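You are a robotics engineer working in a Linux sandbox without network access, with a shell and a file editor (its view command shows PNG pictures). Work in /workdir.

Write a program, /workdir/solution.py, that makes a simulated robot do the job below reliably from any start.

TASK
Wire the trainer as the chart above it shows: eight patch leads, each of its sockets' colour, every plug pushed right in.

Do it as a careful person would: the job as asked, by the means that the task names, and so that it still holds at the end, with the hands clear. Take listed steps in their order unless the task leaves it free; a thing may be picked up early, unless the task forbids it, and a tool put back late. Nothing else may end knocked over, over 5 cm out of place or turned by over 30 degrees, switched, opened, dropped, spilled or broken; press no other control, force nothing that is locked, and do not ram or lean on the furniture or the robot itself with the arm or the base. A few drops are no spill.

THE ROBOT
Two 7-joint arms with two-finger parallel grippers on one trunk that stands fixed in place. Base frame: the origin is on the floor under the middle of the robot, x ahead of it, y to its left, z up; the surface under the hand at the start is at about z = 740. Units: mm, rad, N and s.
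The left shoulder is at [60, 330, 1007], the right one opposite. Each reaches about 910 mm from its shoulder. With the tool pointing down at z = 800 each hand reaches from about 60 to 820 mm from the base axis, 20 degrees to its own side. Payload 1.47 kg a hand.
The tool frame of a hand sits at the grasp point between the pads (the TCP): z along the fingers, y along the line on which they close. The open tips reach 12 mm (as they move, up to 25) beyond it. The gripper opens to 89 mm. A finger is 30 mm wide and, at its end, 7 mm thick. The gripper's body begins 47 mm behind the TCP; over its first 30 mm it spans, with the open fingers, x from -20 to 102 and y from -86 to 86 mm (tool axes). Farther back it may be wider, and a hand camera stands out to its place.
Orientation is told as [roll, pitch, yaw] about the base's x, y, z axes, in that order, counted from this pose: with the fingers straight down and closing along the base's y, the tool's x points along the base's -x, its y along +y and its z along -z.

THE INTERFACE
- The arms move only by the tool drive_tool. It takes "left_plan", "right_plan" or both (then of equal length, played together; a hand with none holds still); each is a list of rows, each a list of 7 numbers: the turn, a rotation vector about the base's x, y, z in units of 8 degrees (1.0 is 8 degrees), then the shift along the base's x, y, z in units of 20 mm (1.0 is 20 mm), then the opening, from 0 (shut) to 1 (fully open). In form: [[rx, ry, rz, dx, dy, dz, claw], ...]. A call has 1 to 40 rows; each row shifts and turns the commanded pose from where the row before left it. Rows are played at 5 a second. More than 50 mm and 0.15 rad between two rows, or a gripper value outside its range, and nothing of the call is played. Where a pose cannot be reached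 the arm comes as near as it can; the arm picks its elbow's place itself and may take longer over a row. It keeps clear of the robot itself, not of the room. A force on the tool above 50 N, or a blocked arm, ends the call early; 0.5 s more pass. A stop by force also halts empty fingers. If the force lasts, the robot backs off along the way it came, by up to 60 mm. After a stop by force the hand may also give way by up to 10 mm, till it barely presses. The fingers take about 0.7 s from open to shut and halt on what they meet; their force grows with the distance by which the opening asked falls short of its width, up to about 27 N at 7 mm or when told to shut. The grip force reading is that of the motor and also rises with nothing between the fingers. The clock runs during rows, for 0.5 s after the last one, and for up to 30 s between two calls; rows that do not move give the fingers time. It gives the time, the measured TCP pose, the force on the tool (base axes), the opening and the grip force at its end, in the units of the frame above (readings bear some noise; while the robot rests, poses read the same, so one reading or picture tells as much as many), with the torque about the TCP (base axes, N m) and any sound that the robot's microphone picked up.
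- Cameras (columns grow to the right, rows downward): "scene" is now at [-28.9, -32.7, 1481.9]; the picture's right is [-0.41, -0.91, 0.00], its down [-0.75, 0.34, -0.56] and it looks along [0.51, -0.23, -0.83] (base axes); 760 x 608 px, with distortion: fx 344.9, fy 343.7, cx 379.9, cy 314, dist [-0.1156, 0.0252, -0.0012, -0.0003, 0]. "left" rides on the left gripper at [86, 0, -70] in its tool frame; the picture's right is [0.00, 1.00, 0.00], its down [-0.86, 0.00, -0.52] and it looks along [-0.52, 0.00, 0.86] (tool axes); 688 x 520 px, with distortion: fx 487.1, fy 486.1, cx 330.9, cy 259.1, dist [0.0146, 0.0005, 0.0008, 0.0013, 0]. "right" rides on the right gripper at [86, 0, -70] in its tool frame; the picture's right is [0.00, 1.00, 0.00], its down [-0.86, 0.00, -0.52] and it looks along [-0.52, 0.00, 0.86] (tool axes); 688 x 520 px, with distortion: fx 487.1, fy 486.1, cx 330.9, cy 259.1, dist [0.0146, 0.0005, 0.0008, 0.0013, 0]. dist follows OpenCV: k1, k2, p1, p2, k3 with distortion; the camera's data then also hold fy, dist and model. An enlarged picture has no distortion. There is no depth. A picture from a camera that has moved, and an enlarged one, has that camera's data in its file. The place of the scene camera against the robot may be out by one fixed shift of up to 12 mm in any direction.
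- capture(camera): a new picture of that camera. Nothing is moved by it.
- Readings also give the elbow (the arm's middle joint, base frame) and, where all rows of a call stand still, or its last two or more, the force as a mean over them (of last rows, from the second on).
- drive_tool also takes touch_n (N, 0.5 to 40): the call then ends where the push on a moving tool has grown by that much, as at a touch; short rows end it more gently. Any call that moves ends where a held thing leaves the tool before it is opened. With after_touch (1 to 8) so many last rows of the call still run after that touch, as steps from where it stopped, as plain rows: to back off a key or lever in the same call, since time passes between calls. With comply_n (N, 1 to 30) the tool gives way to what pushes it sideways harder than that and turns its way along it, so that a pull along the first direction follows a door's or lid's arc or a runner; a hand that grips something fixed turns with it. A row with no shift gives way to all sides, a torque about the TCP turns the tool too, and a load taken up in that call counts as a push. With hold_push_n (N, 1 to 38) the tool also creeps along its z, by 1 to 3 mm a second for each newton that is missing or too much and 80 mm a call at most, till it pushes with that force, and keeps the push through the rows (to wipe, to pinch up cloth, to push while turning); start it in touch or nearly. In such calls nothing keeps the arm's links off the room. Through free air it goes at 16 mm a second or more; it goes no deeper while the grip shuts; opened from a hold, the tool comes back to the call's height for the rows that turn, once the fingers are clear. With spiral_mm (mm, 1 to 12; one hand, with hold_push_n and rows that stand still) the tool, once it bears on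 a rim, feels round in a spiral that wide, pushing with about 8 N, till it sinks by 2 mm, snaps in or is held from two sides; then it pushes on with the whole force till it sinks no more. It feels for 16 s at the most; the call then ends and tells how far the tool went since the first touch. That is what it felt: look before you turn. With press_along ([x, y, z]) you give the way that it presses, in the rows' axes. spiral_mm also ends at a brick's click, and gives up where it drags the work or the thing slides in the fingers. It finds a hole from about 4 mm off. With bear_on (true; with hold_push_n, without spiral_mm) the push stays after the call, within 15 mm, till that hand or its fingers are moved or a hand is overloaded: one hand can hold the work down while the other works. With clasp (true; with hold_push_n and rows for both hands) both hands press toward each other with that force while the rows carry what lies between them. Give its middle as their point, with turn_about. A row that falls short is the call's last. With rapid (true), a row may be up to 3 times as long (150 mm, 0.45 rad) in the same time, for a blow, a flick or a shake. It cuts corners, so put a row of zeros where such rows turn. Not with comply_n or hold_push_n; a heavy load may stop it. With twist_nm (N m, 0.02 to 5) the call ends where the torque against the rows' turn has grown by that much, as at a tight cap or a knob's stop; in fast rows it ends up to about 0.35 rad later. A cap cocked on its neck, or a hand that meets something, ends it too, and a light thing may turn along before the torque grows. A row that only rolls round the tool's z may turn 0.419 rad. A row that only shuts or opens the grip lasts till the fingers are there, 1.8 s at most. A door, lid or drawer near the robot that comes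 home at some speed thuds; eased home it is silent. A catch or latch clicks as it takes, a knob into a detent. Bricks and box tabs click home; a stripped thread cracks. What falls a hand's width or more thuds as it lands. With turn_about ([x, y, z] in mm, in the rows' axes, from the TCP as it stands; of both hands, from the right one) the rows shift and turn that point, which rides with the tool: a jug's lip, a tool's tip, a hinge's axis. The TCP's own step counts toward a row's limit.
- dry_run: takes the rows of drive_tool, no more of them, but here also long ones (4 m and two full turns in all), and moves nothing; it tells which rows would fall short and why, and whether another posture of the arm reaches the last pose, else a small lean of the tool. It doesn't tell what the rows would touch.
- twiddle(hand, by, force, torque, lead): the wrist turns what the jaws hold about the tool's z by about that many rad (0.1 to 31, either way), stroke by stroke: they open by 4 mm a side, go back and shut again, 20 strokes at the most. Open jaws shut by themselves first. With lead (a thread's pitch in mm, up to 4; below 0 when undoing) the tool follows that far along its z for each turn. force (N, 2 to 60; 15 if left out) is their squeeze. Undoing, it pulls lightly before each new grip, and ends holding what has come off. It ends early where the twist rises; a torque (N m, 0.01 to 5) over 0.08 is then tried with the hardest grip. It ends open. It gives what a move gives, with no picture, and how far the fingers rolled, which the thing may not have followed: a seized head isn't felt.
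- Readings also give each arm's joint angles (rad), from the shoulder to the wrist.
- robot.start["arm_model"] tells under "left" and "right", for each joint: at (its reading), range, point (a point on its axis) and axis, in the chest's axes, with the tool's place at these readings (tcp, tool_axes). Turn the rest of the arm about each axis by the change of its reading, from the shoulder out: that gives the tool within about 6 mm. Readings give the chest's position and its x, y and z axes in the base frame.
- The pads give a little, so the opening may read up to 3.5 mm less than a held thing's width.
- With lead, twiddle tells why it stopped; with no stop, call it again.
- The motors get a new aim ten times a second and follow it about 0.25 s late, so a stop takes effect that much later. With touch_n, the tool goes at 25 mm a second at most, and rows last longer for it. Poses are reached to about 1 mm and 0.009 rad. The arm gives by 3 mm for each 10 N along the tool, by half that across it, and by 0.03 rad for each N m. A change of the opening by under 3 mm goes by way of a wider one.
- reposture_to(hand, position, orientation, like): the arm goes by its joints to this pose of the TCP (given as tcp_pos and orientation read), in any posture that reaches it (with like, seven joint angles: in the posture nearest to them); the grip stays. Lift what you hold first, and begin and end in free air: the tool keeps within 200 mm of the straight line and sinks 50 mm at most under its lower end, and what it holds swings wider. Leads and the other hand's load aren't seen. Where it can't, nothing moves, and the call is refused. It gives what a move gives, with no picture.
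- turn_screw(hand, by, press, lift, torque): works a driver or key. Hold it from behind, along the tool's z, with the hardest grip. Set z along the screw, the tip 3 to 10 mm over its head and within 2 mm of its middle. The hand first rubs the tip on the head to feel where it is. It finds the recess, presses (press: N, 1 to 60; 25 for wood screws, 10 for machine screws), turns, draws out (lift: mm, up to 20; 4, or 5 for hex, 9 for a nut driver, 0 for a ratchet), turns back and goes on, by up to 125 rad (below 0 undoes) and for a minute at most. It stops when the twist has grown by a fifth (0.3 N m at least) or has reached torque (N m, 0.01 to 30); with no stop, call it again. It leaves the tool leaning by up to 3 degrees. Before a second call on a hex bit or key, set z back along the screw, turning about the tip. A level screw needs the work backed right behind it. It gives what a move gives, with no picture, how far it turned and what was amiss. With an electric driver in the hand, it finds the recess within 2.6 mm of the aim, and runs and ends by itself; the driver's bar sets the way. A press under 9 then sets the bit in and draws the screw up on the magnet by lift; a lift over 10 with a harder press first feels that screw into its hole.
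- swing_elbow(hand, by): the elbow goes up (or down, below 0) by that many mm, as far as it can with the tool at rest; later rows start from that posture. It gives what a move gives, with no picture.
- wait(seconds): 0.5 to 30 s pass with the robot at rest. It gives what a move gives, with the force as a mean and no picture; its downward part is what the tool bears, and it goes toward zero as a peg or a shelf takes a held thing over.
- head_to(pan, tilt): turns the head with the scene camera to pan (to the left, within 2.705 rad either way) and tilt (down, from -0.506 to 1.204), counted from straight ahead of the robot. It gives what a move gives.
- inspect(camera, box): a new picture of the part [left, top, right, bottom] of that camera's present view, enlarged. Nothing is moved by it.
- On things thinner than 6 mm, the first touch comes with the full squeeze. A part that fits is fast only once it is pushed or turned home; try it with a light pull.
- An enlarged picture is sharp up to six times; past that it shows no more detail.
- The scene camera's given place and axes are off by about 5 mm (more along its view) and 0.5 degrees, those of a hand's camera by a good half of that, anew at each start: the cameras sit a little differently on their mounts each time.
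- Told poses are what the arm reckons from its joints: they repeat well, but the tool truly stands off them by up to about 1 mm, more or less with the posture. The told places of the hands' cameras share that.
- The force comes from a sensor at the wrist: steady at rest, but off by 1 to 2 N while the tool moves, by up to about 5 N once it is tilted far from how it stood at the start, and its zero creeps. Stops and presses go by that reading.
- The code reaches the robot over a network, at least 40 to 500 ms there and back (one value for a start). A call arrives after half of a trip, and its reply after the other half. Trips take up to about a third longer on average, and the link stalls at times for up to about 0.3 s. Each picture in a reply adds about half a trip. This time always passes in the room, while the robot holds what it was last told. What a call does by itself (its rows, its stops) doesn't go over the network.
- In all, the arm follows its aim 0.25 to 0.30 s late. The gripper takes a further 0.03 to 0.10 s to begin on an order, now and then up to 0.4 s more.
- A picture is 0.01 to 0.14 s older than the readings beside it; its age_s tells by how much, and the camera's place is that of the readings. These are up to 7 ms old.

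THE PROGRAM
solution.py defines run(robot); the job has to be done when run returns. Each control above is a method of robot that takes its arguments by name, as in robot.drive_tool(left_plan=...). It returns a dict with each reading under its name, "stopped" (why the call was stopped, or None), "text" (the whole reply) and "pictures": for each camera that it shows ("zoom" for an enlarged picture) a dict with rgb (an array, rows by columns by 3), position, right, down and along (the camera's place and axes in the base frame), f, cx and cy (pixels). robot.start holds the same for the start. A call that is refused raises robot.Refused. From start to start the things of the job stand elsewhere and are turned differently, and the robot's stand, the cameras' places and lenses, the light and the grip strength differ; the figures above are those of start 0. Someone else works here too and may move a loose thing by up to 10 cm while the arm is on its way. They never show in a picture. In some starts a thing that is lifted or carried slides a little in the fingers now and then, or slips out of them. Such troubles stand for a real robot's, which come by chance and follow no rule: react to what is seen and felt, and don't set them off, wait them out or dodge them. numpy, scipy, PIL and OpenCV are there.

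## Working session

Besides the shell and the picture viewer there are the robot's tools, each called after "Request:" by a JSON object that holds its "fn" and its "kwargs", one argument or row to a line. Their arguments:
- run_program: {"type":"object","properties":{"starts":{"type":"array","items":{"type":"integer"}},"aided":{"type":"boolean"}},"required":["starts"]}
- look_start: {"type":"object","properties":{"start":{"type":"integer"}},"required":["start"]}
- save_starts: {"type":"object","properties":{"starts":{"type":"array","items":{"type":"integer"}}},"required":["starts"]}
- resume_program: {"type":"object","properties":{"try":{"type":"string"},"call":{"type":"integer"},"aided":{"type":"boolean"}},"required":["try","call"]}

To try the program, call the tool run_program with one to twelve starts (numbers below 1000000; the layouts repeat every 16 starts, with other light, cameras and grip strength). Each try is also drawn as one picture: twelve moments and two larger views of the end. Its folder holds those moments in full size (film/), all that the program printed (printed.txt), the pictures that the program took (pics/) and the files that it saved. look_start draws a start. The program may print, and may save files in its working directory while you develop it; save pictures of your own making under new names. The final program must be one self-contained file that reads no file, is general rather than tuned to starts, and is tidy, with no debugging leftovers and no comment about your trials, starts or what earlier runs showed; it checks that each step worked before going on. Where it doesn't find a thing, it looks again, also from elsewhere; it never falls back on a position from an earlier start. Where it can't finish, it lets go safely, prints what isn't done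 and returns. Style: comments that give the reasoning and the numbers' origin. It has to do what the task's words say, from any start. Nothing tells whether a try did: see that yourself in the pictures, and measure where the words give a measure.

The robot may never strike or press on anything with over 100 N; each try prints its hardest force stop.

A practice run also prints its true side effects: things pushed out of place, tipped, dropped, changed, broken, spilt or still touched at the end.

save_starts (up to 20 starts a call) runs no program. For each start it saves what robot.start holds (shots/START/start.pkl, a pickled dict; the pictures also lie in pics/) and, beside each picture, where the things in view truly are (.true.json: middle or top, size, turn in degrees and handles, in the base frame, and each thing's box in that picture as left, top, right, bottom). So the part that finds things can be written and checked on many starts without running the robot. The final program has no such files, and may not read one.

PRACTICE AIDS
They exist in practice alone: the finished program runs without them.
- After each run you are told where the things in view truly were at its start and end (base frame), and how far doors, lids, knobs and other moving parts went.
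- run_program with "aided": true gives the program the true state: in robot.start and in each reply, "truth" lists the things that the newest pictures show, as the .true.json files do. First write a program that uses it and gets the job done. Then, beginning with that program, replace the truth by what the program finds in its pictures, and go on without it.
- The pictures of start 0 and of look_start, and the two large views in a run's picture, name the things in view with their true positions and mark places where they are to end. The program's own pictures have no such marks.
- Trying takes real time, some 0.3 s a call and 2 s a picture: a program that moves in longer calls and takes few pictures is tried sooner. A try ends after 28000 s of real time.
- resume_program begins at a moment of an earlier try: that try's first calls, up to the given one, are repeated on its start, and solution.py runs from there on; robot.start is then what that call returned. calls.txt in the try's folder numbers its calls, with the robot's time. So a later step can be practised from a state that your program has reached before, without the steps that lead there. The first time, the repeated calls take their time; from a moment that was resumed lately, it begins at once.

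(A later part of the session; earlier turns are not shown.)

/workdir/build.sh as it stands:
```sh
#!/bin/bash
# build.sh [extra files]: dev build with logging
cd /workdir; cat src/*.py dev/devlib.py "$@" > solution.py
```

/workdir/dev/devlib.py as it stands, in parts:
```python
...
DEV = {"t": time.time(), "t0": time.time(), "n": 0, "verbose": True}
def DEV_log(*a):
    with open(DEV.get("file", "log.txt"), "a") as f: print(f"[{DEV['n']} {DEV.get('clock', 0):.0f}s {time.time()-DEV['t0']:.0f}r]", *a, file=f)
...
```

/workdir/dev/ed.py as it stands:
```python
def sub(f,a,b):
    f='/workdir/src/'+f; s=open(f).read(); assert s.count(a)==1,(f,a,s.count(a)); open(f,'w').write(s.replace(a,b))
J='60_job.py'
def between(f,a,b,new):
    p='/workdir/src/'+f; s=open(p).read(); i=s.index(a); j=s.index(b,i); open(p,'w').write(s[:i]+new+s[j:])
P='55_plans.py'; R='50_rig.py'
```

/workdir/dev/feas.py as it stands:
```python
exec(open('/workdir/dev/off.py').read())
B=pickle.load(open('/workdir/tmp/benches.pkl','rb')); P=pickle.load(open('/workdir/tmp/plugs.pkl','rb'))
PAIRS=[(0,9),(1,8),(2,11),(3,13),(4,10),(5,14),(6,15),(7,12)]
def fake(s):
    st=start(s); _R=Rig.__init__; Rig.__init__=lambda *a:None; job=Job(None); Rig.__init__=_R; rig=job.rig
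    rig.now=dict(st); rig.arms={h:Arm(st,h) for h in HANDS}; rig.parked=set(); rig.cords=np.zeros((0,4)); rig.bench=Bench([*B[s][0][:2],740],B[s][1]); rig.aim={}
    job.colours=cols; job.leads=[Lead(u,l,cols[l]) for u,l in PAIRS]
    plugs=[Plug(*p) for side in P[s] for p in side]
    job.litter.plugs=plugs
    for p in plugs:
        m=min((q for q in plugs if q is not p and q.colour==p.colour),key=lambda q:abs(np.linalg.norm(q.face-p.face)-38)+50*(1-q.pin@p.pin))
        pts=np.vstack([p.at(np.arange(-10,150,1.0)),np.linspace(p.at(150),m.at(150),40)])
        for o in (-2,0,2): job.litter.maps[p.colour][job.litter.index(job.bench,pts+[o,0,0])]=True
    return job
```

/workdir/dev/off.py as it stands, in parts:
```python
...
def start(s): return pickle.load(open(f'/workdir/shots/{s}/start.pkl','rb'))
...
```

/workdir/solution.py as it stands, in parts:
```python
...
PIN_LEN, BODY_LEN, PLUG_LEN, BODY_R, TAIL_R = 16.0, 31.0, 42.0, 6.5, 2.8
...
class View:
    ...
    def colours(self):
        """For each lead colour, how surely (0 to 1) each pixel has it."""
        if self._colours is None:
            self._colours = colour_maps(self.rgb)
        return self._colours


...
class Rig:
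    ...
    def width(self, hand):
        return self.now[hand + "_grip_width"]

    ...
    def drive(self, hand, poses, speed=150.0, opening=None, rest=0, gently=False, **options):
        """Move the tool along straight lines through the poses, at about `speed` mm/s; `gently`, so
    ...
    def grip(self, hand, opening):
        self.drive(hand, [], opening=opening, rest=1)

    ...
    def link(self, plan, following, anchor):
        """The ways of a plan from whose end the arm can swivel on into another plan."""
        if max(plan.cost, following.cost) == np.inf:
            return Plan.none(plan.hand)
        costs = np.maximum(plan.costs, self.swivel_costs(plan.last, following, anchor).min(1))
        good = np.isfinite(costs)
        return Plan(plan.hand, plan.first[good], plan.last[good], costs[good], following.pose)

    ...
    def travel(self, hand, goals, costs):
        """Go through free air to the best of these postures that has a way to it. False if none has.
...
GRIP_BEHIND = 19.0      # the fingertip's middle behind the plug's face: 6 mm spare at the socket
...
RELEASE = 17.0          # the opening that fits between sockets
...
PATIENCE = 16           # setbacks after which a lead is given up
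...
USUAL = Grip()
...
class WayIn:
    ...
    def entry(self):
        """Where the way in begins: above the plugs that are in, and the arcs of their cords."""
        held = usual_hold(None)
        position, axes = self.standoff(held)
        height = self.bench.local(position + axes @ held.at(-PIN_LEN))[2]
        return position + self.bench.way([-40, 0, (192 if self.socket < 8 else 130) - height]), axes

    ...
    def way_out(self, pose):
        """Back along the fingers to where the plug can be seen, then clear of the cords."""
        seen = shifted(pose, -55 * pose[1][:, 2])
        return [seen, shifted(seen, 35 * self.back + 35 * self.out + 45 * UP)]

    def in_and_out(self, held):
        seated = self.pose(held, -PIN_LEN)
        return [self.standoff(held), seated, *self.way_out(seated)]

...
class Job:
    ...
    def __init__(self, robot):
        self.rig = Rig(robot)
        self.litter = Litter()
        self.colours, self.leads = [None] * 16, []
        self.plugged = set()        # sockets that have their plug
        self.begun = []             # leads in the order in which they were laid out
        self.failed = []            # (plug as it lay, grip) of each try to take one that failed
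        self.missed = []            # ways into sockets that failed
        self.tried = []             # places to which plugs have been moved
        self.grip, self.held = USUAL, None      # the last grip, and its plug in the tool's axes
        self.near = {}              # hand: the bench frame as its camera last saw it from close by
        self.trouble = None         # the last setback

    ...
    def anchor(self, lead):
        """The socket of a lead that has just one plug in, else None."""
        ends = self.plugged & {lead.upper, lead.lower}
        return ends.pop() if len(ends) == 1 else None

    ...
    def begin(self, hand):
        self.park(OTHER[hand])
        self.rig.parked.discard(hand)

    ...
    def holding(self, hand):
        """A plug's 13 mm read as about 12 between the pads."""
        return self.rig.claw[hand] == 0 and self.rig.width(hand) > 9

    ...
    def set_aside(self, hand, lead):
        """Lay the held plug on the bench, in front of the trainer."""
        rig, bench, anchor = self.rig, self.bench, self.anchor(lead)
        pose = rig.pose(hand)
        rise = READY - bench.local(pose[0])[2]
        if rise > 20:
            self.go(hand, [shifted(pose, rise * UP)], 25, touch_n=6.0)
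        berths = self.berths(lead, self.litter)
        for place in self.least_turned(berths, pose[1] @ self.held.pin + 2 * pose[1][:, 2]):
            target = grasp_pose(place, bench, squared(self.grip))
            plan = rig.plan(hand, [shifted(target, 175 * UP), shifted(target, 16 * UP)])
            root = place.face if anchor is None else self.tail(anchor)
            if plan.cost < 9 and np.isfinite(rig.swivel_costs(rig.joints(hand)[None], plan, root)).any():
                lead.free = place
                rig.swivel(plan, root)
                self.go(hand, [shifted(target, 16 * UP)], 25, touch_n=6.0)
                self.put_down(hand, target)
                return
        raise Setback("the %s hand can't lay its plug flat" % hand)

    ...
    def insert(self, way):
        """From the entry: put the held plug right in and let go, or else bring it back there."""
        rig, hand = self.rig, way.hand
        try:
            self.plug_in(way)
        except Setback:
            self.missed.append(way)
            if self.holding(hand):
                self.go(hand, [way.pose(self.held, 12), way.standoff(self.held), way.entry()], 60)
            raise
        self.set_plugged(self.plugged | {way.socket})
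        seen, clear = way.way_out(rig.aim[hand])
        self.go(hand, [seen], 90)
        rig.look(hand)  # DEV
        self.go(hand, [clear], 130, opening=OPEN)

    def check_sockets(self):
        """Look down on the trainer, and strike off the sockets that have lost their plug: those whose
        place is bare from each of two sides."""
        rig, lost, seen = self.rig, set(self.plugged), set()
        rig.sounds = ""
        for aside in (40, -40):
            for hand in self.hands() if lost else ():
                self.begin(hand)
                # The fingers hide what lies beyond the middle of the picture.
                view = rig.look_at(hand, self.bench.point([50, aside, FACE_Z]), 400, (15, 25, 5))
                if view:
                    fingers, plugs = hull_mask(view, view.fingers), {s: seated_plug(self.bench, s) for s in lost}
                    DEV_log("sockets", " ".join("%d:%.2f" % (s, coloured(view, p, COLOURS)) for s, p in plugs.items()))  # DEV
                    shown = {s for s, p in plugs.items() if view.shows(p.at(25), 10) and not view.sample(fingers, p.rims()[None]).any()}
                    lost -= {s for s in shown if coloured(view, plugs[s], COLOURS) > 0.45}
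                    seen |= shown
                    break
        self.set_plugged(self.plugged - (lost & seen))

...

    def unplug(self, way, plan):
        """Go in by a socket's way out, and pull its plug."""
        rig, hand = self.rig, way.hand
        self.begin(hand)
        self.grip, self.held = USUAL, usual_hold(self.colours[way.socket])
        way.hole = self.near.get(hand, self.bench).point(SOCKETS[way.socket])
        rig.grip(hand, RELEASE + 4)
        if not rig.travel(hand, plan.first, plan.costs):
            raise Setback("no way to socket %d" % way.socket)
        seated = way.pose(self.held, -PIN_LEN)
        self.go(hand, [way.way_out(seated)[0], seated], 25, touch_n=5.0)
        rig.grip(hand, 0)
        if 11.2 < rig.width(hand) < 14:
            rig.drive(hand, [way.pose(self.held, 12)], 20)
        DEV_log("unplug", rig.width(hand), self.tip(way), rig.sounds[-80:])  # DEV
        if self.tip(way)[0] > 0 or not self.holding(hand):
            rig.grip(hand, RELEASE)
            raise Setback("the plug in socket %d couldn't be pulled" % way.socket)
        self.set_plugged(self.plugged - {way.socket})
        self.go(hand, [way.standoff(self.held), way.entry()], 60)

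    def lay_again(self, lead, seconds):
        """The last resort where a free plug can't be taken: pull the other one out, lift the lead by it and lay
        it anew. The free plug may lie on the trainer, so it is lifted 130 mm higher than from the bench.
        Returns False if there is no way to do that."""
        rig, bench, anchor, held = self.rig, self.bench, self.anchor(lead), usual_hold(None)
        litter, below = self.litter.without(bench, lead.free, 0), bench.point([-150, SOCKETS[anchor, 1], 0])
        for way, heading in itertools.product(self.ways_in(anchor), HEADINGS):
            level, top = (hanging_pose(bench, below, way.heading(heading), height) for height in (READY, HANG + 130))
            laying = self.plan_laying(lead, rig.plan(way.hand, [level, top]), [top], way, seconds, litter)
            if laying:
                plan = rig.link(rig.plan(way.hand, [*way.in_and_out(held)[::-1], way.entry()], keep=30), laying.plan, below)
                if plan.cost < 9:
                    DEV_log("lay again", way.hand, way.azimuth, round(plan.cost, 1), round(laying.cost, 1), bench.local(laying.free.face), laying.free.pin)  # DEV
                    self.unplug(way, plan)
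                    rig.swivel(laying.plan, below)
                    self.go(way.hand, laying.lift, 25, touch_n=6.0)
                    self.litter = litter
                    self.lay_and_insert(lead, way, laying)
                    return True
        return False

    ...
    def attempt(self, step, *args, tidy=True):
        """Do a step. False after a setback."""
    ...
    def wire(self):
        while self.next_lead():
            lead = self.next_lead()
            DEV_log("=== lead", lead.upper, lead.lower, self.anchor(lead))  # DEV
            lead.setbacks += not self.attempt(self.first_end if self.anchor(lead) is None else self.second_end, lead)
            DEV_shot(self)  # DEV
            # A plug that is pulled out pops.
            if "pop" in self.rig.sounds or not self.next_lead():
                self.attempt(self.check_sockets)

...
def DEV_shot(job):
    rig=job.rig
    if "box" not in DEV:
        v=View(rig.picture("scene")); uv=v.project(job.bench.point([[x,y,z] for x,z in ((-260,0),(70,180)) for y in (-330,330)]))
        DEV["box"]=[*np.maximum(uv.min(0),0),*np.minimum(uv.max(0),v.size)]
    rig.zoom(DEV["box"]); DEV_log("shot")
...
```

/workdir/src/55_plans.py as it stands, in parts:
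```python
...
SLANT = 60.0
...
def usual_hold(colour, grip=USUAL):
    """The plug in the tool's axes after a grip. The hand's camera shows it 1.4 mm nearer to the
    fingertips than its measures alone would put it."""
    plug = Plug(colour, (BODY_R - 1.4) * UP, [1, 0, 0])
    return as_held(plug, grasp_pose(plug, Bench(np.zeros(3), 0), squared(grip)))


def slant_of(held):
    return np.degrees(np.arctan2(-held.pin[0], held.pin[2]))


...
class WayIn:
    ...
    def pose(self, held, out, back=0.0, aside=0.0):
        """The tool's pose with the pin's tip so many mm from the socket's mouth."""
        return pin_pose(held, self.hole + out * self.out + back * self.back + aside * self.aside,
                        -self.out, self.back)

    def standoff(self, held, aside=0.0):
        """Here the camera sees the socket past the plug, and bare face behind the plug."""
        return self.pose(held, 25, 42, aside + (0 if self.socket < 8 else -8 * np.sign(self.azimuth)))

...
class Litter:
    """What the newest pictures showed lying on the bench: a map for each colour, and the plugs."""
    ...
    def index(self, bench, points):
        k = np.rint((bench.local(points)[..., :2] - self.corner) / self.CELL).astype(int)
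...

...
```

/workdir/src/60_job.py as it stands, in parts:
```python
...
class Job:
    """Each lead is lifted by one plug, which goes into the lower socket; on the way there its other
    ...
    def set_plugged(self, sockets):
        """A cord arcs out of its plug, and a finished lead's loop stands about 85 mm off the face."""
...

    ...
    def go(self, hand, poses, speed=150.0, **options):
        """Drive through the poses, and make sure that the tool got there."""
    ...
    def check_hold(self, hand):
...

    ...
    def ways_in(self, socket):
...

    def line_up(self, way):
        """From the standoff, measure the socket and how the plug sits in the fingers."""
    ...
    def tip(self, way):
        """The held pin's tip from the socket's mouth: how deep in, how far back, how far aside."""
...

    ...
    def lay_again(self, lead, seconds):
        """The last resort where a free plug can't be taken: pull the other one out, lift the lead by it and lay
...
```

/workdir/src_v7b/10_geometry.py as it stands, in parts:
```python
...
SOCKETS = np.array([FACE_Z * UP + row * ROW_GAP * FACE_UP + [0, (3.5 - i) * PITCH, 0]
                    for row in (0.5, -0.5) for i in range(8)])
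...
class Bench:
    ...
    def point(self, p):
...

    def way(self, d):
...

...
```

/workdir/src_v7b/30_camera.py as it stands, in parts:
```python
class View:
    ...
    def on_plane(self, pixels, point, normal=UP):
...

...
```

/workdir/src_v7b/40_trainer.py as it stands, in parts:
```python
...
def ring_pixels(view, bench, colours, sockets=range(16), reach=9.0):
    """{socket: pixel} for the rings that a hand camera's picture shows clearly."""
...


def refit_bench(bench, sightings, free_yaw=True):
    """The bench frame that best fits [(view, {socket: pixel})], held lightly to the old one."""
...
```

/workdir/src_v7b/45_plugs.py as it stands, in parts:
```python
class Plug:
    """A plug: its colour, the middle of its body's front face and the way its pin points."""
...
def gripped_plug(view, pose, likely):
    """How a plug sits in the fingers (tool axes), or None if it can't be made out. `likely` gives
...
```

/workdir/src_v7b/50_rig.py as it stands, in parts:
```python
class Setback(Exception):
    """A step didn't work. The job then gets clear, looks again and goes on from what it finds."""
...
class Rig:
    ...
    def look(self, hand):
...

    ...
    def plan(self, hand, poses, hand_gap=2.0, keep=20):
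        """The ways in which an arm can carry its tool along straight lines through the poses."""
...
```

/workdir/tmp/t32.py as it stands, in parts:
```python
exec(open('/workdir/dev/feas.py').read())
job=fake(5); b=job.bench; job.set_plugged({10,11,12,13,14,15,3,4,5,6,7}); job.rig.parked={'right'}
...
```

View /workdir/tmp/a.png

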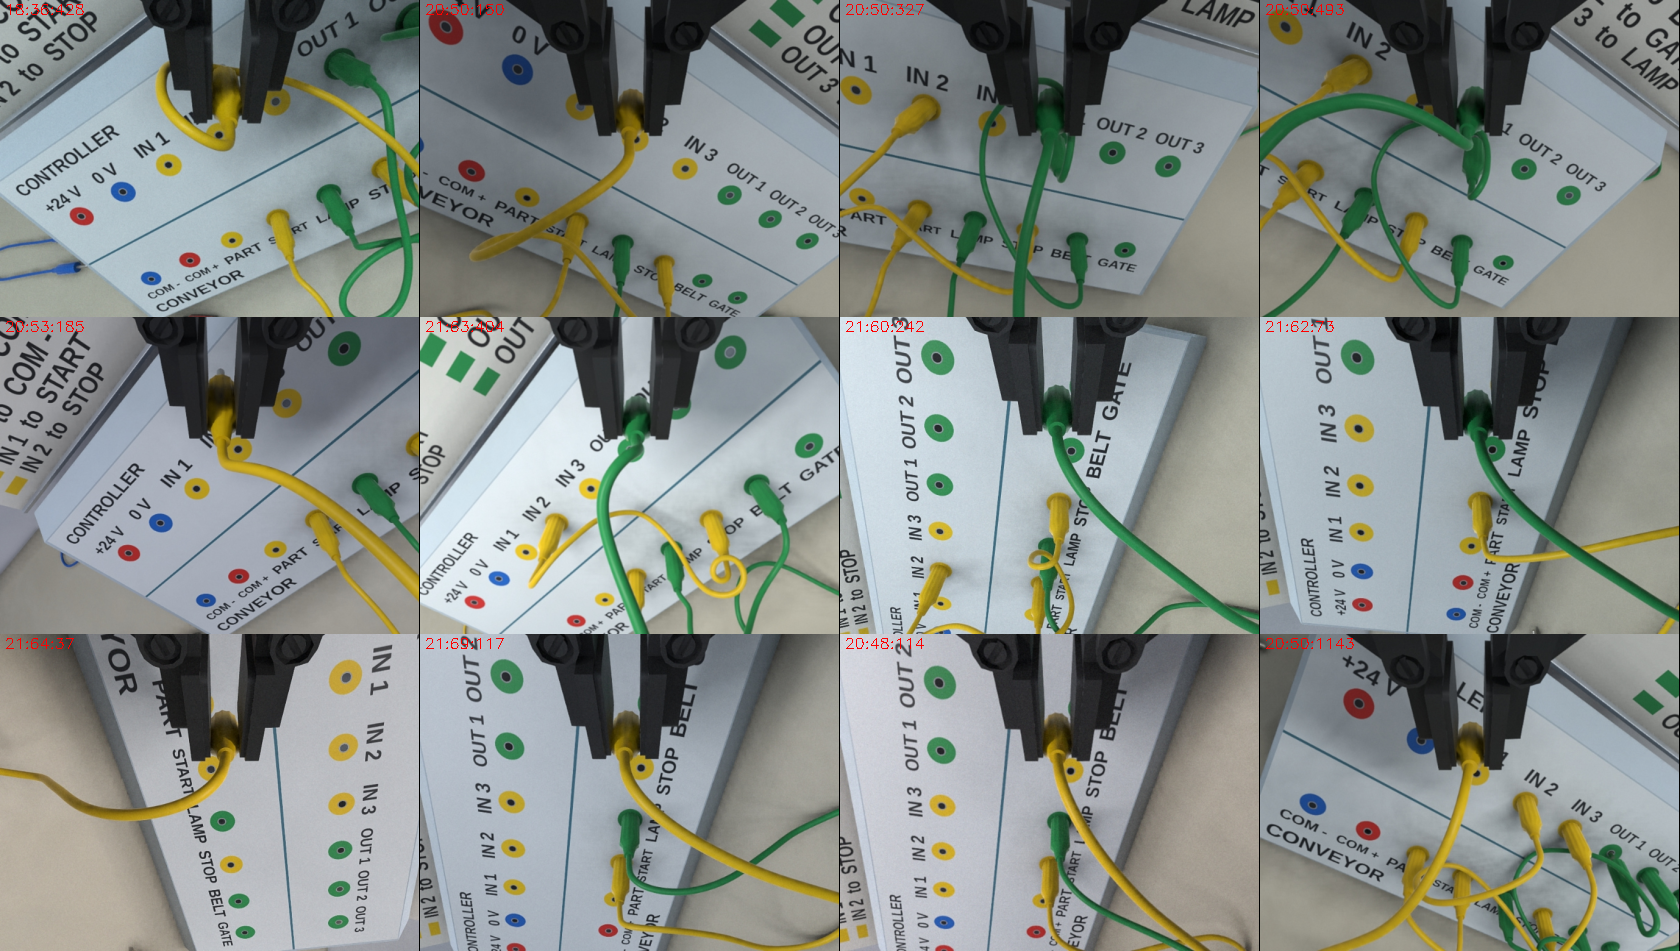

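```bash
cd /workdir; cat > tmp/ed22.py <<'EOF'
exec(open('/workdir/dev/ed.py').read())
between(J,"    def line_up(self, way):","    def tip(self, way):",'''    def line_up(self, way):
        """From the standoff, measure the socket and how the plug sits in the fingers."""
        rig, hand, held, hole = self.rig, way.hand, None, None
        bench, likely = self.near.get(hand, self.bench), usual_hold(self.held.colour, self.grip)
        free = [s for s in range(16) if s not in self.plugged and np.linalg.norm(SOCKETS[s] - SOCKETS[way.socket]) < 130]
        # The lead's own cord may hide the socket; a step to the side uncovers it.
        for aside in (0, 13, -13):
            self.go(hand, [way.standoff(self.held, aside)], 80)
            self.check_hold(hand)
            view = rig.look(hand)
            held = held or gripped_plug(view, rig.pose(hand), likely)
            rings = ring_pixels(view, bench, self.colours, free)
            if rings:
                bench = self.near[hand] = refit_bench(bench, [(view, rings)], free_yaw=False)
            if way.socket in rings:
                hole = view.on_plane(rings[way.socket], bench.point(SOCKETS[way.socket]), way.out)[0]
            way.hole = bench.point(SOCKETS[way.socket]) if hole is None else hole
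            DEV_log("rings", list(rings), "bench", bench.origin - self.bench.origin, "hole", way.hole - bench.point(SOCKETS[way.socket]))  # DEV
            if held and hole is not None:
                break
        good = held and abs(slant_of(held) - SLANT) < 15
        misses = sum(other.socket == way.socket for other in self.missed)
        # Where the plug can't be made out it most likely sits badly; only the next time is it the light.
        if not good and not misses:
            raise Setback("the %s plug sits badly in the fingers" % likely.colour)
        # A cord that hides the socket from all sides lies across it, and would be pinched under the plug.
        if hole is None and misses < 3:
            raise Setback("a cord lies across socket %d" % way.socket)
        self.held = held if good else likely

''')
EOF
python tmp/ed22.py; ./build.sh; python dev/undef.py
cat > tmp/t41.py <<'EOF'
exec(open('/workdir/dev/feas.py').read())
import time
ORDER=[11,12,13,3,14,5,15,6,7,10,4,2,9,8,1,0]
class Done(Exception): pass
def unplug(self,way,plan): raise Done(way.hand[0],way.azimuth,round(plan.cost,1))
Job.unplug=unplug
for s in map(int,sys.argv[1:]):
    row=[]
    for upper,lower in PAIRS:
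        job=fake(s); job.litter=Litter(); job.set_plugged(set(ORDER[:ORDER.index(upper)]))
        lead=[l for l in job.leads if l.upper==upper][0]; lead.free=Plug(lead.colour,job.bench.point([-50,0,6]),job.bench.way([0,1,0])); job.begun=[lead]
        t=time.time()
        try: r=job.lay_again(lead,job.ways_in(upper))
        except Done as d: r='%s%d/%.1f'%d.args
        except Setback as e: r='X'
        row.append('B%d:%s(%.0fs)'%(lower,r,time.time()-t))
    print(s,' '.join(row),flush=True)
EOF
(cd tmp; python t41.py 0 2 3 5 > o1.txt 2>&1 & python t41.py 12 13 14 10 > o2.txt 2>&1; wait; cat o1.txt o2.txt)
```

```text
unused ['__init__']
0 B9:l47/2.5(2s) B8:l80/7.8(2s) B11:l47/0.8(1s) B13:r-80/3.0(2s) B10:l80/7.1(3s) B14:r-80/2.1(2s) B15:r-80/2.6(2s) B12:l47/1.0(1s)
2 B9:l47/1.1(1s) B8:l80/0.4(0s) B11:l47/2.8(1s) B13:l33/3.5(3s) B10:l80/2.2(1s) B14:r-80/3.7(2s) B15:r-80/1.2(1s) B12:l47/4.2(2s)
3 B9:l47/3.9(2s) B8:l80/4.1(2s) B11:l47/1.2(1s) B13:r-80/2.8(1s) B10:l80/2.2(1s) B14:r-80/3.1(1s) B15:r-80/0.7(1s) B12:l47/1.0(1s)
5 B9:l47/0.9(1s) B8:l80/0.9(1s) B11:l47/2.3(1s) B13:r-80/2.6(1s) B10:l80/2.4(2s) B14:r-80/1.8(1s) B15:r-80/2.3(1s) B12:l47/2.0(1s)
s 4r] way in 2 left (np.float64(0.1), 33)
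[0 0s 4r] way in 2 right (np.float64(0.4), -33)
[0 0s 4r] way in 11 left (np.float64(3.6), 47)
[0 0s 4r] way in 11 right (np.float64(10.0), 38)
[0 0s 5r] lay again left 47 0.8 1.6 [-165.   223.     6.5] [-0.  1.  0.]
[0 0s 5r] way in 3 left (np.float64(0.1), 33)
[0 0s 5r] way in 3 right (np.float64(0.1), -33)
[0 0s 5r] way in 13 left (np.float64(2.7), 33)
[0 0s 5r] way in 13 right (np.float64(0.1), -80)
[0 0s 7r] lay again right -80 3.0 2.7 [-165.  -265.     6.5] [ 0. -1.  0.]
[0 0s 7r] way in 4 left (np.float64(1.3), 40)
[0 0s 7r] way in 4 right (np.float64(0.4), -33)
[0 0s 7r] way in 10 left (np.float64(0.0), 80)
[0 0s 7r] way in 10 right (np.float64(3.5), 80)
[0 0s 9r] lay again left 80 7.1 4.7 [-165.   265.     6.5] [-0.  1.  0.]
[0 0s 10r] way in 5 left (np.float64(0.6), 40)
[0 0s 10r] way in 5 right (np.float64(0.1), -33)
[0 0s 10r] way in 14 left (np.float64(4.2), 33)
[0 0s 10r] way in 14 right (np.float64(0.0), -80)
[0 0s 11r] lay again right -80 2.1 2.9 [-165.  -307.     6.5] [ 0. -1.  0.]
[0 0s 12r] way in 6 left None
[0 0s 12r] way in 6 right (np.float64(0.1), -33)
[0 0s 12r] way in 15 left (np.float64(10.8), 47)
[0 0s 12r] way in 15 right (np.float64(0.0), -80)
[0 0s 13r] lay again right -80 2.6 2.1 [-165.  -349.     6.5] [ 0. -1.  0.]
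[0 0s 13r] way in 7 left None
[0 0s 13r] way in 7 right (np.float64(0.1), -33)
[0 0s 13r] way in 12 left (np.float64(9.4), 47)
[0 0s 13r] way in 12 right (np.float64(10.6), -47)
[0 0s 14r] lay again left 47 1.0 2.8 [-165.   181.     6.5] [-0.  1.  0.]
[0 0s 14r] way in 0 left (np.float64(0.3), 33)
[0 0s 14r] way in 0 right None
[0 0s 14r] way in 9 left (np.float64(3.6), 47)
[0 0s 14r] way in 9 right None
[0 0s 15r] lay again left 47 1.1 1.5 [-165.   307.     6.5] [0. 1. 0.]
[0 0s 15r] way in 1 left (np.float64(0.2), 33)
[0 0s 15r] way in 1 right None
[0 0s 15r] way in 8 left (np.float64(0.0), 80)
[0 0s 15r] way in 8 right None
[0 0s 15r] lay again left 80 0.4 1.0 [-165.   349.     6.5] [0. 1. 0.]
[0 0s 15r] way in 2 left (np.float64(0.1), 33)
[0 0s 15r] way in 2 right None
[0 0s 15r] way in 11 left (np.float64(3.6), 47)
[0 0s 15r] way in 11 right (np.float64(11.2), -47)
[0 0s 16r] lay again left 47 2.8 3.1 [-165.   223.     6.5] [0. 1. 0.]
[0 0s 16r] way in 3 left (np.float64(0.1), 33)
[0 0s 17r] way in 3 right (np.float64(1.8), -70)
[0 0s 17r] way in 13 left (np.float64(2.7), 33)
[0 0s 17r] way in 13 right (np.float64(0.0), -80)
[0 0s 19r] lay again left 33 3.5 5.1 [-195.   109.     6.5] [0. 1. 0.]
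[0 0s 19r] way in 4 left (np.float64(0.4), 33)
[0 0s 19r] way in 4 right None
[0 0s 19r] way in 10 left (np.float64(0.0), 80)
[0 0s 19r] way in 10 right None
[0 0s 20r] lay again left 80 2.2 2.5 [-165.   265.     6.5] [0. 1. 0.]
[0 0s 20r] way in 5 left (np.float64(0.1), 33)
[0 0s 20r] way in 5 right (np.float64(0.5), -40)
[0 0s 20r] way in 14 left (np.float64(2.8), 25)
[0 0s 20r] way in 14 right (np.float64(0.0), -80)
[0 0s 22r] lay again right -80 3.7 4.1 [-165.  -307.     6.5] [-0. -1.  0.]
[0 0s 22r] way in 6 left (np.float64(0.4), 33)
[0 0s 22r] way in 6 right (np.float64(0.2), -40)
[0 0s 23r] way in 15 left (np.float64(3.1), -80)
[0 0s 23r] way in 15 right (np.float64(0.0), -80)
[0 0s 23r] lay again right -80 1.2 1.8 [-180.  -349.     6.5] [-0. -1.  0.]
[0 0s 23r] way in 7 left (np.float64(0.4), 33)
[0 0s 23r] way in 7 right (np.float64(0.1), -33)
[0 0s 23r] way in 12 left (np.float64(9.4), 47)
[0 0s 23r] way in 12 right (np.float64(10.6), -47)
[0 0s 25r] lay again left 47 4.2 4.4 [-165.   181.     6.5] [0. 1. 0.]
[0 0s 26r] way in 0 left (np.float64(1.0), 55)
[0 0s 26r] way in 0 right None
[0 0s 26r] way in 9 left (np.float64(3.6), 47)
[0 0s 26r] way in 9 right None
[0 0s 27r] lay again left 47 3.9 1.9 [-165.   307.     6.5] [-0.01  1.    0.  ]
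[0 0s 28r] way in 1 left (np.float64(0.7), 47)
[0 0s 28r] way in 1 right None
[0 0s 28r] way in 8 left (np.float64(0.0), 80)
[0 0s 28r] way in 8 right None
[0 0s 29r] lay again left 80 4.1 2.4 [-165.   349.     6.5] [-0.01  1.    0.  ]
[0 0s 29r] way in 2 left (np.float64(0.6), 47)
[0 0s 29r] way in 2 right None
[0 0s 30r] way in 11 left (np.float64(3.6), 47)
[0 0s 30r] way in 11 right (np.float64(10.6), -47)
[0 0s 30r] lay again left 47 1.2 1.8 [-165.   223.     6.5] [-0.01  1.    0.  ]
[0 0s 31r] way in 3 left (np.float64(0.4), 40)
[0 0s 31r] way in 3 right (np.float64(1.1), -55)
[0 0s 31r] way in 13 left (np.float64(2.7), 33)
[0 0s 31r] way in 13 right (np.float64(0.0), -80)
[0 0s 32r] lay again right -80 2.8 1.9 [-165.  -265.     6.5] [ 0.01 -1.    0.  ]
[0 0s 32r] way in 4 left (np.float64(1.5), 40)
[0 0s 32r] way in 4 right None
[0 0s 32r] way in 10 left (np.float64(0.0), 80)
[0 0s 32r] way in 10 right (np.float64(9.4), -47)
[0 0s 33r] lay again left 80 2.2 1.5 [-165.   265.     6.5] [-0.01  1.    0.  ]
[0 0s 33r] way in 5 left (np.float64(0.4), 40)
[0 0s 33r] way in 5 right (np.float64(0.7), -47)
[0 0s 33r] way in 14 left (np.float64(2.8), 25)
[0 0s 33r] way in 14 right (np.float64(0.0), -80)
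[0 0s 34r] lay again right -80 3.1 2.0 [-165.  -307.     6.5] [ 0.01 -1.    0.  ]
[0 0s 34r] way in 6 left (np.float64(1.5), 40)
[0 0s 34r] way in 6 right (np.float64(0.6), -47)
[0 0s 34r] way in 15 left (np.float64(7.2), 15)
[0 0s 34r] way in 15 right (np.float64(0.0), -80)
[0 0s 35r] lay again right -80 0.7 1.7 [-165.  -349.     6.5] [ 0.01 -1.    0.  ]
[0 0s 35r] way in 7 left (np.float64(1.6), 40)
[0 0s 35r] way in 7 right (np.float64(0.6), -47)
[0 0s 36r] way in 12 left (np.float64(9.4), 47)
[0 0s 36r] way in 12 right (np.float64(10.6), -47)
[0 0s 36r] lay again left 47 1.0 1.9 [-165.   181.     6.5] [-0.01  1.    0.  ]
[0 0s 37r] way in 0 left (np.float64(0.1), 33)
[0 0s 37r] way in 0 right (np.float64(0.4), -33)
[0 0s 37r] way in 9 left (np.float64(3.6), 47)
[0 0s 37r] way in 9 right (np.float64(10.6), -47)
[0 0s 38r] lay again left 47 0.9 1.3 [-165.   307.     6.5] [-0.  1.  0.]
[0 0s 38r] way in 1 left (np.float64(0.1), 33)
[0 0s 38r] way in 1 right (np.float64(0.4), -33)
[0 0s 38r] way in 8 left (np.float64(0.0), 80)
[0 0s 38r] way in 8 right (np.float64(5.7), -15)
[0 0s 39r] lay again left 80 0.9 1.5 [-165.   349.     6.5] [-0.  1.  0.]
[0 0s 39r] way in 2 left (np.float64(0.1), 33)
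[0 0s 39r] way in 2 right (np.float64(0.4), -33)
[0 0s 39r] way in 11 left (np.float64(3.6), 47)
[0 0s 39r] way in 11 right (np.float64(10.6), -47)
[0 0s 40r] lay again left 47 2.3 1.6 [-165.   223.     6.5] [-0.  1.  0.]
[0 0s 40r] way in 3 left (np.float64(0.1), 33)
[0 0s 40r] way in 3 right (np.float64(0.1), -33)
[0 0s 40r] way in 13 left (np.float64(2.7), 33)
[0 0s 40r] way in 13 right (np.float64(0.0), -80)
[0 0s 41r] lay again right -80 2.6 1.5 [-165.  -265.     6.5] [ 0. -1.  0.]
[0 0s 41r] way in 4 left (np.float64(0.4), 33)
[0 0s 41r] way in 4 right (np.float64(0.4), -33)
[0 0s 41r] way in 10 left (np.float64(0.0), 80)
[0 0s 41r] way in 10 right (np.float64(9.4), -47)
[0 0s 42r] lay again left 80 2.4 1.6 [-165.   265.     6.5] [-0.  1.  0.]
[0 0s 42r] way in 5 left (np.float64(0.1), 33)
[0 0s 42r] way in 5 right (np.float64(0.1), -33)
[0 0s 42r] way in 14 left (np.float64(2.8), 25)
[0 0s 43r] way in 14 right (np.float64(0.0), -80)
[0 0s 43r] lay again right -80 1.8 1.3 [-165.  -307.     6.5] [ 0. -1.  0.]
[0 0s 43r] way in 6 left (np.float64(0.4), 33)
[0 0s 44r] way in 6 right (np.float64(0.1), -33)
[0 0s 44r] way in 15 left (np.float64(4.2), 0)
[0 0s 44r] way in 15 right (np.float64(0.0), -80)
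[0 0s 45r] lay again right -80 2.3 1.6 [-165.  -349.     6.5] [ 0. -1.  0.]
[0 0s 45r] way in 7 left (np.float64(0.4), 33)
[0 0s 45r] way in 7 right (np.float64(0.1), -33)
[0 0s 45r] way in 12 left (np.float64(9.4), 47)
[0 0s 45r] way in 12 right (np.float64(10.6), -47)
[0 0s 46r] lay again left 47 2.0 1.3 [-165.   181.     6.5] [-0.  1.  0.]
12 B9:l47/1.5(1s) B8:l80/3.8(2s) B11:l47/0.7(1s) B13:r-80/0.8(1s) B10:l80/1.0(2s) B14:r-80/1.0(2s) B15:r-80/1.1(2s) B12:l47/0.5(2s)
13 B9:l47/0.5(1s) B8:l80/1.2(0s) B11:l47/1.3(0s) B13:r-80/3.0(1s) B10:l80/2.1(1s) B14:r-80/2.3(2s) B15:r-80/1.1(1s) B12:l47/2.2(2s)
14 B9:l47/2.0(1s) B8:l55/5.5(2s) B11:l47/3.5(2s) B13:r-80/1.8(1s) B10:l70/2.6(2s) B14:r-80/1.7(2s) B15:r-80/1.8(2s) B12:l25/2.2(1s)
10 B9:l47/2.2(1s) B8:l80/1.6(1s) B11:l47/1.8(1s) B13:r-80/2.6(2s) B10:l80/2.2(1s) B14:r-80/4.4(1s) B15:r-80/3.8(1s) B12:l47/2.5(1s)
float64(0.6), 40)
[0 0s 3r] way in 2 right (np.float64(3.5), -40)
[0 0s 3r] way in 11 left (np.float64(3.6), 47)
[0 0s 3r] way in 11 right (np.float64(10.6), -47)
[0 0s 4r] lay again left 47 0.7 1.6 [-165.   223.     6.5] [0. 1. 0.]
[0 0s 4r] way in 3 left (np.float64(0.6), 47)
[0 0s 5r] way in 3 right (np.float64(0.6), -47)
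[0 0s 5r] way in 13 left (np.float64(2.7), 33)
[0 0s 5r] way in 13 right (np.float64(0.0), -80)
[0 0s 5r] lay again right -80 0.8 1.7 [-165.  -265.     6.5] [-0. -1.  0.]
[0 0s 6r] way in 4 left (np.float64(2.0), 40)
[0 0s 6r] way in 4 right (np.float64(1.8), -40)
[0 0s 6r] way in 10 left (np.float64(0.0), 80)
[0 0s 6r] way in 10 right (np.float64(9.4), -47)
[0 0s 7r] lay again left 80 1.0 2.0 [-165.   265.     6.5] [0. 1. 0.]
[0 0s 7r] way in 5 left (np.float64(1.7), 40)
[0 0s 7r] way in 5 right (np.float64(0.6), -47)
[0 0s 8r] way in 14 left (np.float64(3.0), 33)
[0 0s 8r] way in 14 right (np.float64(0.0), -80)
[0 0s 9r] lay again right -80 1.0 1.7 [-165.  -307.     6.5] [-0. -1.  0.]
[0 0s 9r] way in 6 left (np.float64(5.0), 40)
[0 0s 9r] way in 6 right (np.float64(0.5), -40)
[0 0s 9r] way in 15 left (np.float64(10.6), 47)
[0 0s 9r] way in 15 right (np.float64(0.0), -80)
[0 0s 10r] lay again right -80 1.1 1.7 [-165.  -349.     6.5] [-0. -1.  0.]
[0 0s 11r] way in 7 left None
[0 0s 11r] way in 7 right (np.float64(0.5), -40)
[0 0s 11r] way in 12 left (np.float64(9.4), 47)
[0 0s 11r] way in 12 right (np.float64(10.6), -47)
[0 0s 12r] lay again left 47 0.5 3.3 [-165.   181.     6.5] [0. 1. 0.]
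[0 0s 12r] way in 0 left (np.float64(0.7), 40)
[0 0s 12r] way in 0 right None
[0 0s 12r] way in 9 left (np.float64(3.6), 47)
[0 0s 12r] way in 9 right None
[0 0s 13r] lay again left 47 0.5 0.7 [-165.   307.     6.5] [-0.  1.  0.]
[0 0s 13r] way in 1 left (np.float64(0.2), 33)
[0 0s 13r] way in 1 right None
[0 0s 13r] way in 8 left (np.float64(0.0), 80)
[0 0s 13r] way in 8 right None
[0 0s 13r] lay again left 80 1.2 0.9 [-165.   349.     6.5] [-0.  1.  0.]
[0 0s 13r] way in 2 left (np.float64(0.1), 33)
[0 0s 13r] way in 2 right None
[0 0s 13r] way in 11 left (np.float64(3.6), 47)
[0 0s 13r] way in 11 right (np.float64(10.6), -47)
[0 0s 14r] lay again left 47 1.3 1.1 [-165.   223.     6.5] [-0.  1.  0.]
[0 0s 14r] way in 3 left (np.float64(0.1), 33)
[0 0s 14r] way in 3 right (np.float64(1.3), -55)
[0 0s 14r] way in 13 left (np.float64(2.7), 33)
[0 0s 14r] way in 13 right (np.float64(0.0), -80)
[0 0s 15r] lay again right -80 3.0 2.4 [-165.  -265.     6.5] [ 0. -1.  0.]
[0 0s 15r] way in 4 left (np.float64(0.4), 33)
[0 0s 15r] way in 4 right (np.float64(6.4), -40)
[0 0s 15r] way in 10 left (np.float64(0.0), 80)
[0 0s 15r] way in 10 right (np.float64(11.4), -47)
[0 0s 16r] lay again left 80 2.1 1.1 [-165.   265.     6.5] [-0.  1.  0.]
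[0 0s 16r] way in 5 left (np.float64(0.1), 33)
[0 0s 16r] way in 5 right (np.float64(0.6), -47)
[0 0s 16r] way in 14 left (np.float64(2.8), 25)
[0 0s 16r] way in 14 right (np.float64(0.0), -80)
[0 0s 18r] lay again right -80 2.3 2.3 [-180.  -307.     6.5] [ 0. -1.  0.]
[0 0s 18r] way in 6 left (np.float64(0.4), 33)
[0 0s 18r] way in 6 right (np.float64(0.3), -40)
[0 0s 18r] way in 15 left (np.float64(4.0), 0)
[0 0s 18r] way in 15 right (np.float64(0.0), -80)
[0 0s 19r] lay again right -80 1.1 0.8 [-165.  -349.     6.5] [ 0. -1.  0.]
[0 0s 19r] way in 7 left (np.float64(0.4), 33)
[0 0s 19r] way in 7 right (np.float64(0.2), -40)
[0 0s 19r] way in 12 left (np.float64(9.4), 47)
[0 0s 19r] way in 12 right (np.float64(10.6), -47)
[0 0s 20r] lay again left 47 2.2 1.6 [-165.   181.     6.5] [-0.  1.  0.]
[0 0s 21r] way in 0 left (np.float64(0.1), 33)
[0 0s 21r] way in 0 right (np.float64(0.4), -33)
[0 0s 21r] way in 9 left (np.float64(3.6), 47)
[0 0s 21r] way in 9 right (np.float64(10.7), -47)
[0 0s 21r] lay again left 47 2.0 1.4 [-165.   307.     6.5] [0. 1. 0.]
[0 0s 21r] way in 1 left (np.float64(0.1), 33)
[0 0s 21r] way in 1 right (np.float64(0.4), -33)
[0 0s 22r] way in 8 left (np.float64(1.2), 55)
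[0 0s 22r] way in 8 right (np.float64(4.0), 0)
[0 0s 23r] lay again left 55 5.5 3.5 [-165.   349.     6.5] [0. 1. 0.]
[0 0s 23r] way in 2 left (np.float64(0.1), 33)
[0 0s 23r] way in 2 right (np.float64(0.4), -33)
[0 0s 24r] way in 11 left (np.float64(3.7), 47)
[0 0s 24r] way in 11 right (np.float64(9.8), 38)
[0 0s 25r] lay again left 47 3.5 2.5 [-165.   223.     6.5] [0. 1. 0.]
[0 0s 25r] way in 3 left (np.float64(0.1), 33)
[0 0s 25r] way in 3 right (np.float64(0.1), -33)
[0 0s 25r] way in 13 left (np.float64(2.7), 33)
[0 0s 25r] way in 13 right (np.float64(0.2), -80)
[0 0s 26r] lay again right -80 1.8 2.1 [-165.  -265.     6.5] [-0. -1.  0.]
[0 0s 26r] way in 4 left (np.float64(0.4), 33)
[0 0s 26r] way in 4 right (np.float64(0.4), -33)
[0 0s 26r] way in 10 left (np.float64(1.1), 70)
[0 0s 27r] way in 10 right (np.float64(5.1), 38)
[0 0s 28r] lay again left 70 2.6 1.7 [-165.   265.     6.5] [0. 1. 0.]
[0 0s 28r] way in 5 left (np.float64(0.1), 33)
[0 0s 28r] way in 5 right (np.float64(0.1), -33)
[0 0s 28r] way in 14 left (np.float64(2.8), 25)
[0 0s 28r] way in 14 right (np.float64(0.0), -80)
[0 0s 30r] lay again right -80 1.7 2.3 [-165.  -307.     6.5] [-0. -1.  0.]
[0 0s 30r] way in 6 left (np.float64(0.4), 33)
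[0 0s 30r] way in 6 right (np.float64(0.1), -33)
[0 0s 30r] way in 15 left (np.float64(5.4), 15)
[0 0s 30r] way in 15 right (np.float64(0.0), -80)
[0 0s 31r] lay again right -80 1.8 2.8 [-165.  -349.     6.5] [-0. -1.  0.]
[0 0s 31r] way in 7 left (np.float64(0.4), 33)
[0 0s 31r] way in 7 right (np.float64(0.1), -33)
[0 0s 31r] way in 12 left (np.float64(9.5), 25)
[0 0s 32r] way in 12 right (np.float64(10.6), -47)
[0 0s 33r] lay again left 25 2.2 2.0 [-165.   181.     6.5] [0. 1. 0.]
[0 0s 33r] way in 0 left (np.float64(1.1), 55)
[0 0s 33r] way in 0 right None
[0 0s 33r] way in 9 left (np.float64(3.6), 47)
[0 0s 33r] way in 9 right None
[0 0s 33r] lay again left 47 2.2 1.0 [-165.   307.     6.5] [-0.  1.  0.]
[0 0s 34r] way in 1 left (np.float64(0.6), 40)
[0 0s 34r] way in 1 right None
[0 0s 34r] way in 8 left (np.float64(0.0), 80)
[0 0s 34r] way in 8 right None
[0 0s 34r] lay again left 80 1.6 1.2 [-165.   349.     6.5] [-0.  1.  0.]
[0 0s 34r] way in 2 left (np.float64(0.3), 40)
[0 0s 34r] way in 2 right None
[0 0s 35r] way in 11 left (np.float64(3.6), 47)
[0 0s 35r] way in 11 right (np.float64(10.6), -47)
[0 0s 35r] lay again left 47 1.8 1.0 [-165.   223.     6.5] [-0.  1.  0.]
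[0 0s 35r] way in 3 left (np.float64(0.1), 33)
[0 0s 35r] way in 3 right (np.float64(1.7), -55)
[0 0s 35r] way in 13 left (np.float64(2.7), 33)
[0 0s 35r] way in 13 right (np.float64(0.0), -80)
[0 0s 37r] lay again right -80 2.6 3.2 [-165.  -265.     6.5] [ 0. -1.  0.]
[0 0s 37r] way in 4 left (np.float64(0.4), 33)
[0 0s 37r] way in 4 right None
[0 0s 37r] way in 10 left (np.float64(0.0), 80)
[0 0s 37r] way in 10 right (np.float64(10.9), -47)
[0 0s 37r] lay again left 80 2.2 1.1 [-165.   265.     6.5] [-0.  1.  0.]
[0 0s 37r] way in 5 left (np.float64(0.1), 33)
[0 0s 37r] way in 5 right (np.float64(0.6), -47)
[0 0s 37r] way in 14 left (np.float64(2.8), 25)
[0 0s 37r] way in 14 right (np.float64(0.0), -80)
[0 0s 38r] lay again right -80 4.4 1.5 [-165.  -307.     6.5] [ 0. -1.  0.]
[0 0s 38r] way in 6 left (np.float64(0.4), 33)
[0 0s 39r] way in 6 right (np.float64(0.6), -40)
[0 0s 39r] way in 15 left (np.float64(4.0), -70)
[0 0s 39r] way in 15 right (np.float64(0.0), -80)
[0 0s 40r] lay again right -80 3.8 1.3 [-165.  -349.     6.5] [ 0. -1.  0.]
[0 0s 40r] way in 7 left (np.float64(0.4), 33)
[0 0s 40r] way in 7 right (np.float64(0.3), -40)
[0 0s 40r] way in 12 left (np.float64(9.4), 47)
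[0 0s 40r] way in 12 right (np.float64(10.6), -47)
[0 0s 41r] lay again left 47 2.5 1.4 [-165.   181.     6.5] [-0.  1.  0.]
```

```bash
cd /workdir; cat > tmp/ed23.py <<'EOF'
exec(open('/workdir/dev/ed.py').read())
sub(J,'''        self.trouble = None ''','''        self.left_in = None         # the way in on which a plug has just been lost with its pin in the socket
        self.trouble = None ''')
sub(J,'''                self.go(hand, [way.pose(self.held, 12), way.standoff(self.held), way.entry()], 60)
            raise
''','''                self.go(hand, [way.pose(self.held, 12), way.standoff(self.held), way.entry()], 60)
            elif self.tip(way)[0] > 0:
                self.left_in = way
            raise
''')
between(J,"    def unplug(self, way, plan):","    def lay_again(self, lead, seconds):","")
sub(J,'''    def check_sockets(self):''','''    def plan_unplugging(self, way):
        return self.rig.plan(way.hand, [*way.in_and_out(usual_hold(None))[::-1], way.entry()], keep=30)

    def unplug(self, way, plan):
        """Come to a socket by its way out, and bring its plug to the entry."""
        rig, hand = self.rig, way.hand
        self.begin(hand)
        self.grip = USUAL._replace(behind=GRIP_BEHIND - 1)      # taken blind, it counts as a short hold
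        self.held = usual_hold(self.colours[way.socket], self.grip)
        way.hole = self.near.get(hand, self.bench).point(SOCKETS[way.socket])
        rig.grip(hand, RELEASE + 4)
        if not rig.travel(hand, plan.first, plan.costs):
            raise Setback("no way to socket %d" % way.socket)
        seated = way.pose(self.held, 1 - PIN_LEN)
        self.go(hand, [way.way_out(seated)[0], seated], 25, touch_n=5.0)
        rig.grip(hand, 0)
        if 11.2 < rig.width(hand) < 14:
            rig.drive(hand, [way.pose(self.held, 12)], 20)
        DEV_log("unplug", rig.width(hand), self.tip(way), rig.sounds[-80:])  # DEV
        if self.tip(way)[0] > 0 or not self.holding(hand):
            rig.grip(hand, RELEASE)
            raise Setback("no plug could be pulled from socket %d" % way.socket)
        self.set_plugged(self.plugged - {way.socket})
        self.go(hand, [way.standoff(self.held), way.entry()], 60)

    def insert_again(self, lead):
        """A plug that was lost on its way in may have stuck there half way."""
        way, self.left_in = self.left_in, None
        self.unplug(way, self.plan_unplugging(way))
        self.insert(way)

    def check_sockets(self):''')
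sub(J,"rig.link(rig.plan(way.hand, [*way.in_and_out(held)[::-1], way.entry()], keep=30), laying.plan, below)","rig.link(self.plan_unplugging(way), laying.plan, below)")
sub(J,"rig, bench, anchor, held = self.rig, self.bench, self.anchor(lead), usual_hold(None)","rig, bench, anchor = self.rig, self.bench, self.anchor(lead)")
sub(J,'''            DEV_shot(self)  # DEV
            # A plug that''','''            while self.left_in and lead.setbacks < PATIENCE:
                lead.setbacks += not self.attempt(self.insert_again, lead)
            self.left_in = None
            DEV_shot(self)  # DEV
            # A plug that''')
EOF
python tmp/ed23.py; cat > dev/e13.py <<'EOF'
# stress: one drop at an upper standoff, one forced lay_again, one slip with the pin in
_init=Job.__init__
def _i(self,robot):
    _init(self,robot)
    g=np.random.default_rng(int(abs(sum(robot.start["left_tcp_pos"]))*10))
    u=g.permutation(8); DEV["drop"],DEV["again"]=int(u[0]),int(u[1]); DEV["slip"]=int(g.choice([int(u[2]),int(u[3])+8]))
    DEV_log("FORCE plan drop",DEV["drop"],"again",DEV["again"],"slip",DEV["slip"])
Job.__init__=_i
_lu=Job.line_up
def _l(self,way):
    if way.socket==DEV["drop"]:
        DEV["drop"]=None; DEV_log("FORCE drop")
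        self.go(way.hand,[way.standoff(self.held)],80); self.rig.grip(way.hand,24); self.rig.drive(way.hand,[],rest=4); self.rig.grip(way.hand,0)
    return _lu(self,way)
Job.line_up=_l
_fe=Job.feel
def _f(self,way,hop,clear=9.0):
    d=_fe(self,way,hop,clear)
    if way.socket==DEV["slip"] and d>5:
        DEV["slip"]=None; DEV_log("FORCE slip"); self.rig.grip(way.hand,RELEASE); raise Setback("forced slip")
    return d
Job.feel=_f
_se=Job.second_end
def _s(self,lead):
    if lead.upper==DEV["again"]:
        DEV["again"]=None; DEV_log("FORCE again")
        if self.lay_again(lead,self.ways_in(lead.upper)): return
    return _se(self,lead)
Job.second_end=_s
_nl=Job.next_lead
def _short(self):
    return None if time.time()-DEV["t0"]>4200 else _nl(self)
Job.next_lead=_short
EOF
./build.sh dev/e13.py; python dev/undef.py; grep -n "time.time" solution.py | head -3; cp -r src src_v8
```

```text
unused []
2520:DEV = {"t": time.time(), "t0": time.time(), "n": 0, "verbose": True}
2522:    with open(DEV.get("file", "log.txt"), "a") as f: print(f"[{DEV['n']} {DEV.get('clock', 0):.0f}s {time.time()-DEV['t0']:.0f}r]", *a, file=f)
2524:    DEV["n"] += 1; DEV["name"]=name; t = time.time(); c = rig.now.get("clock", 0)
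```

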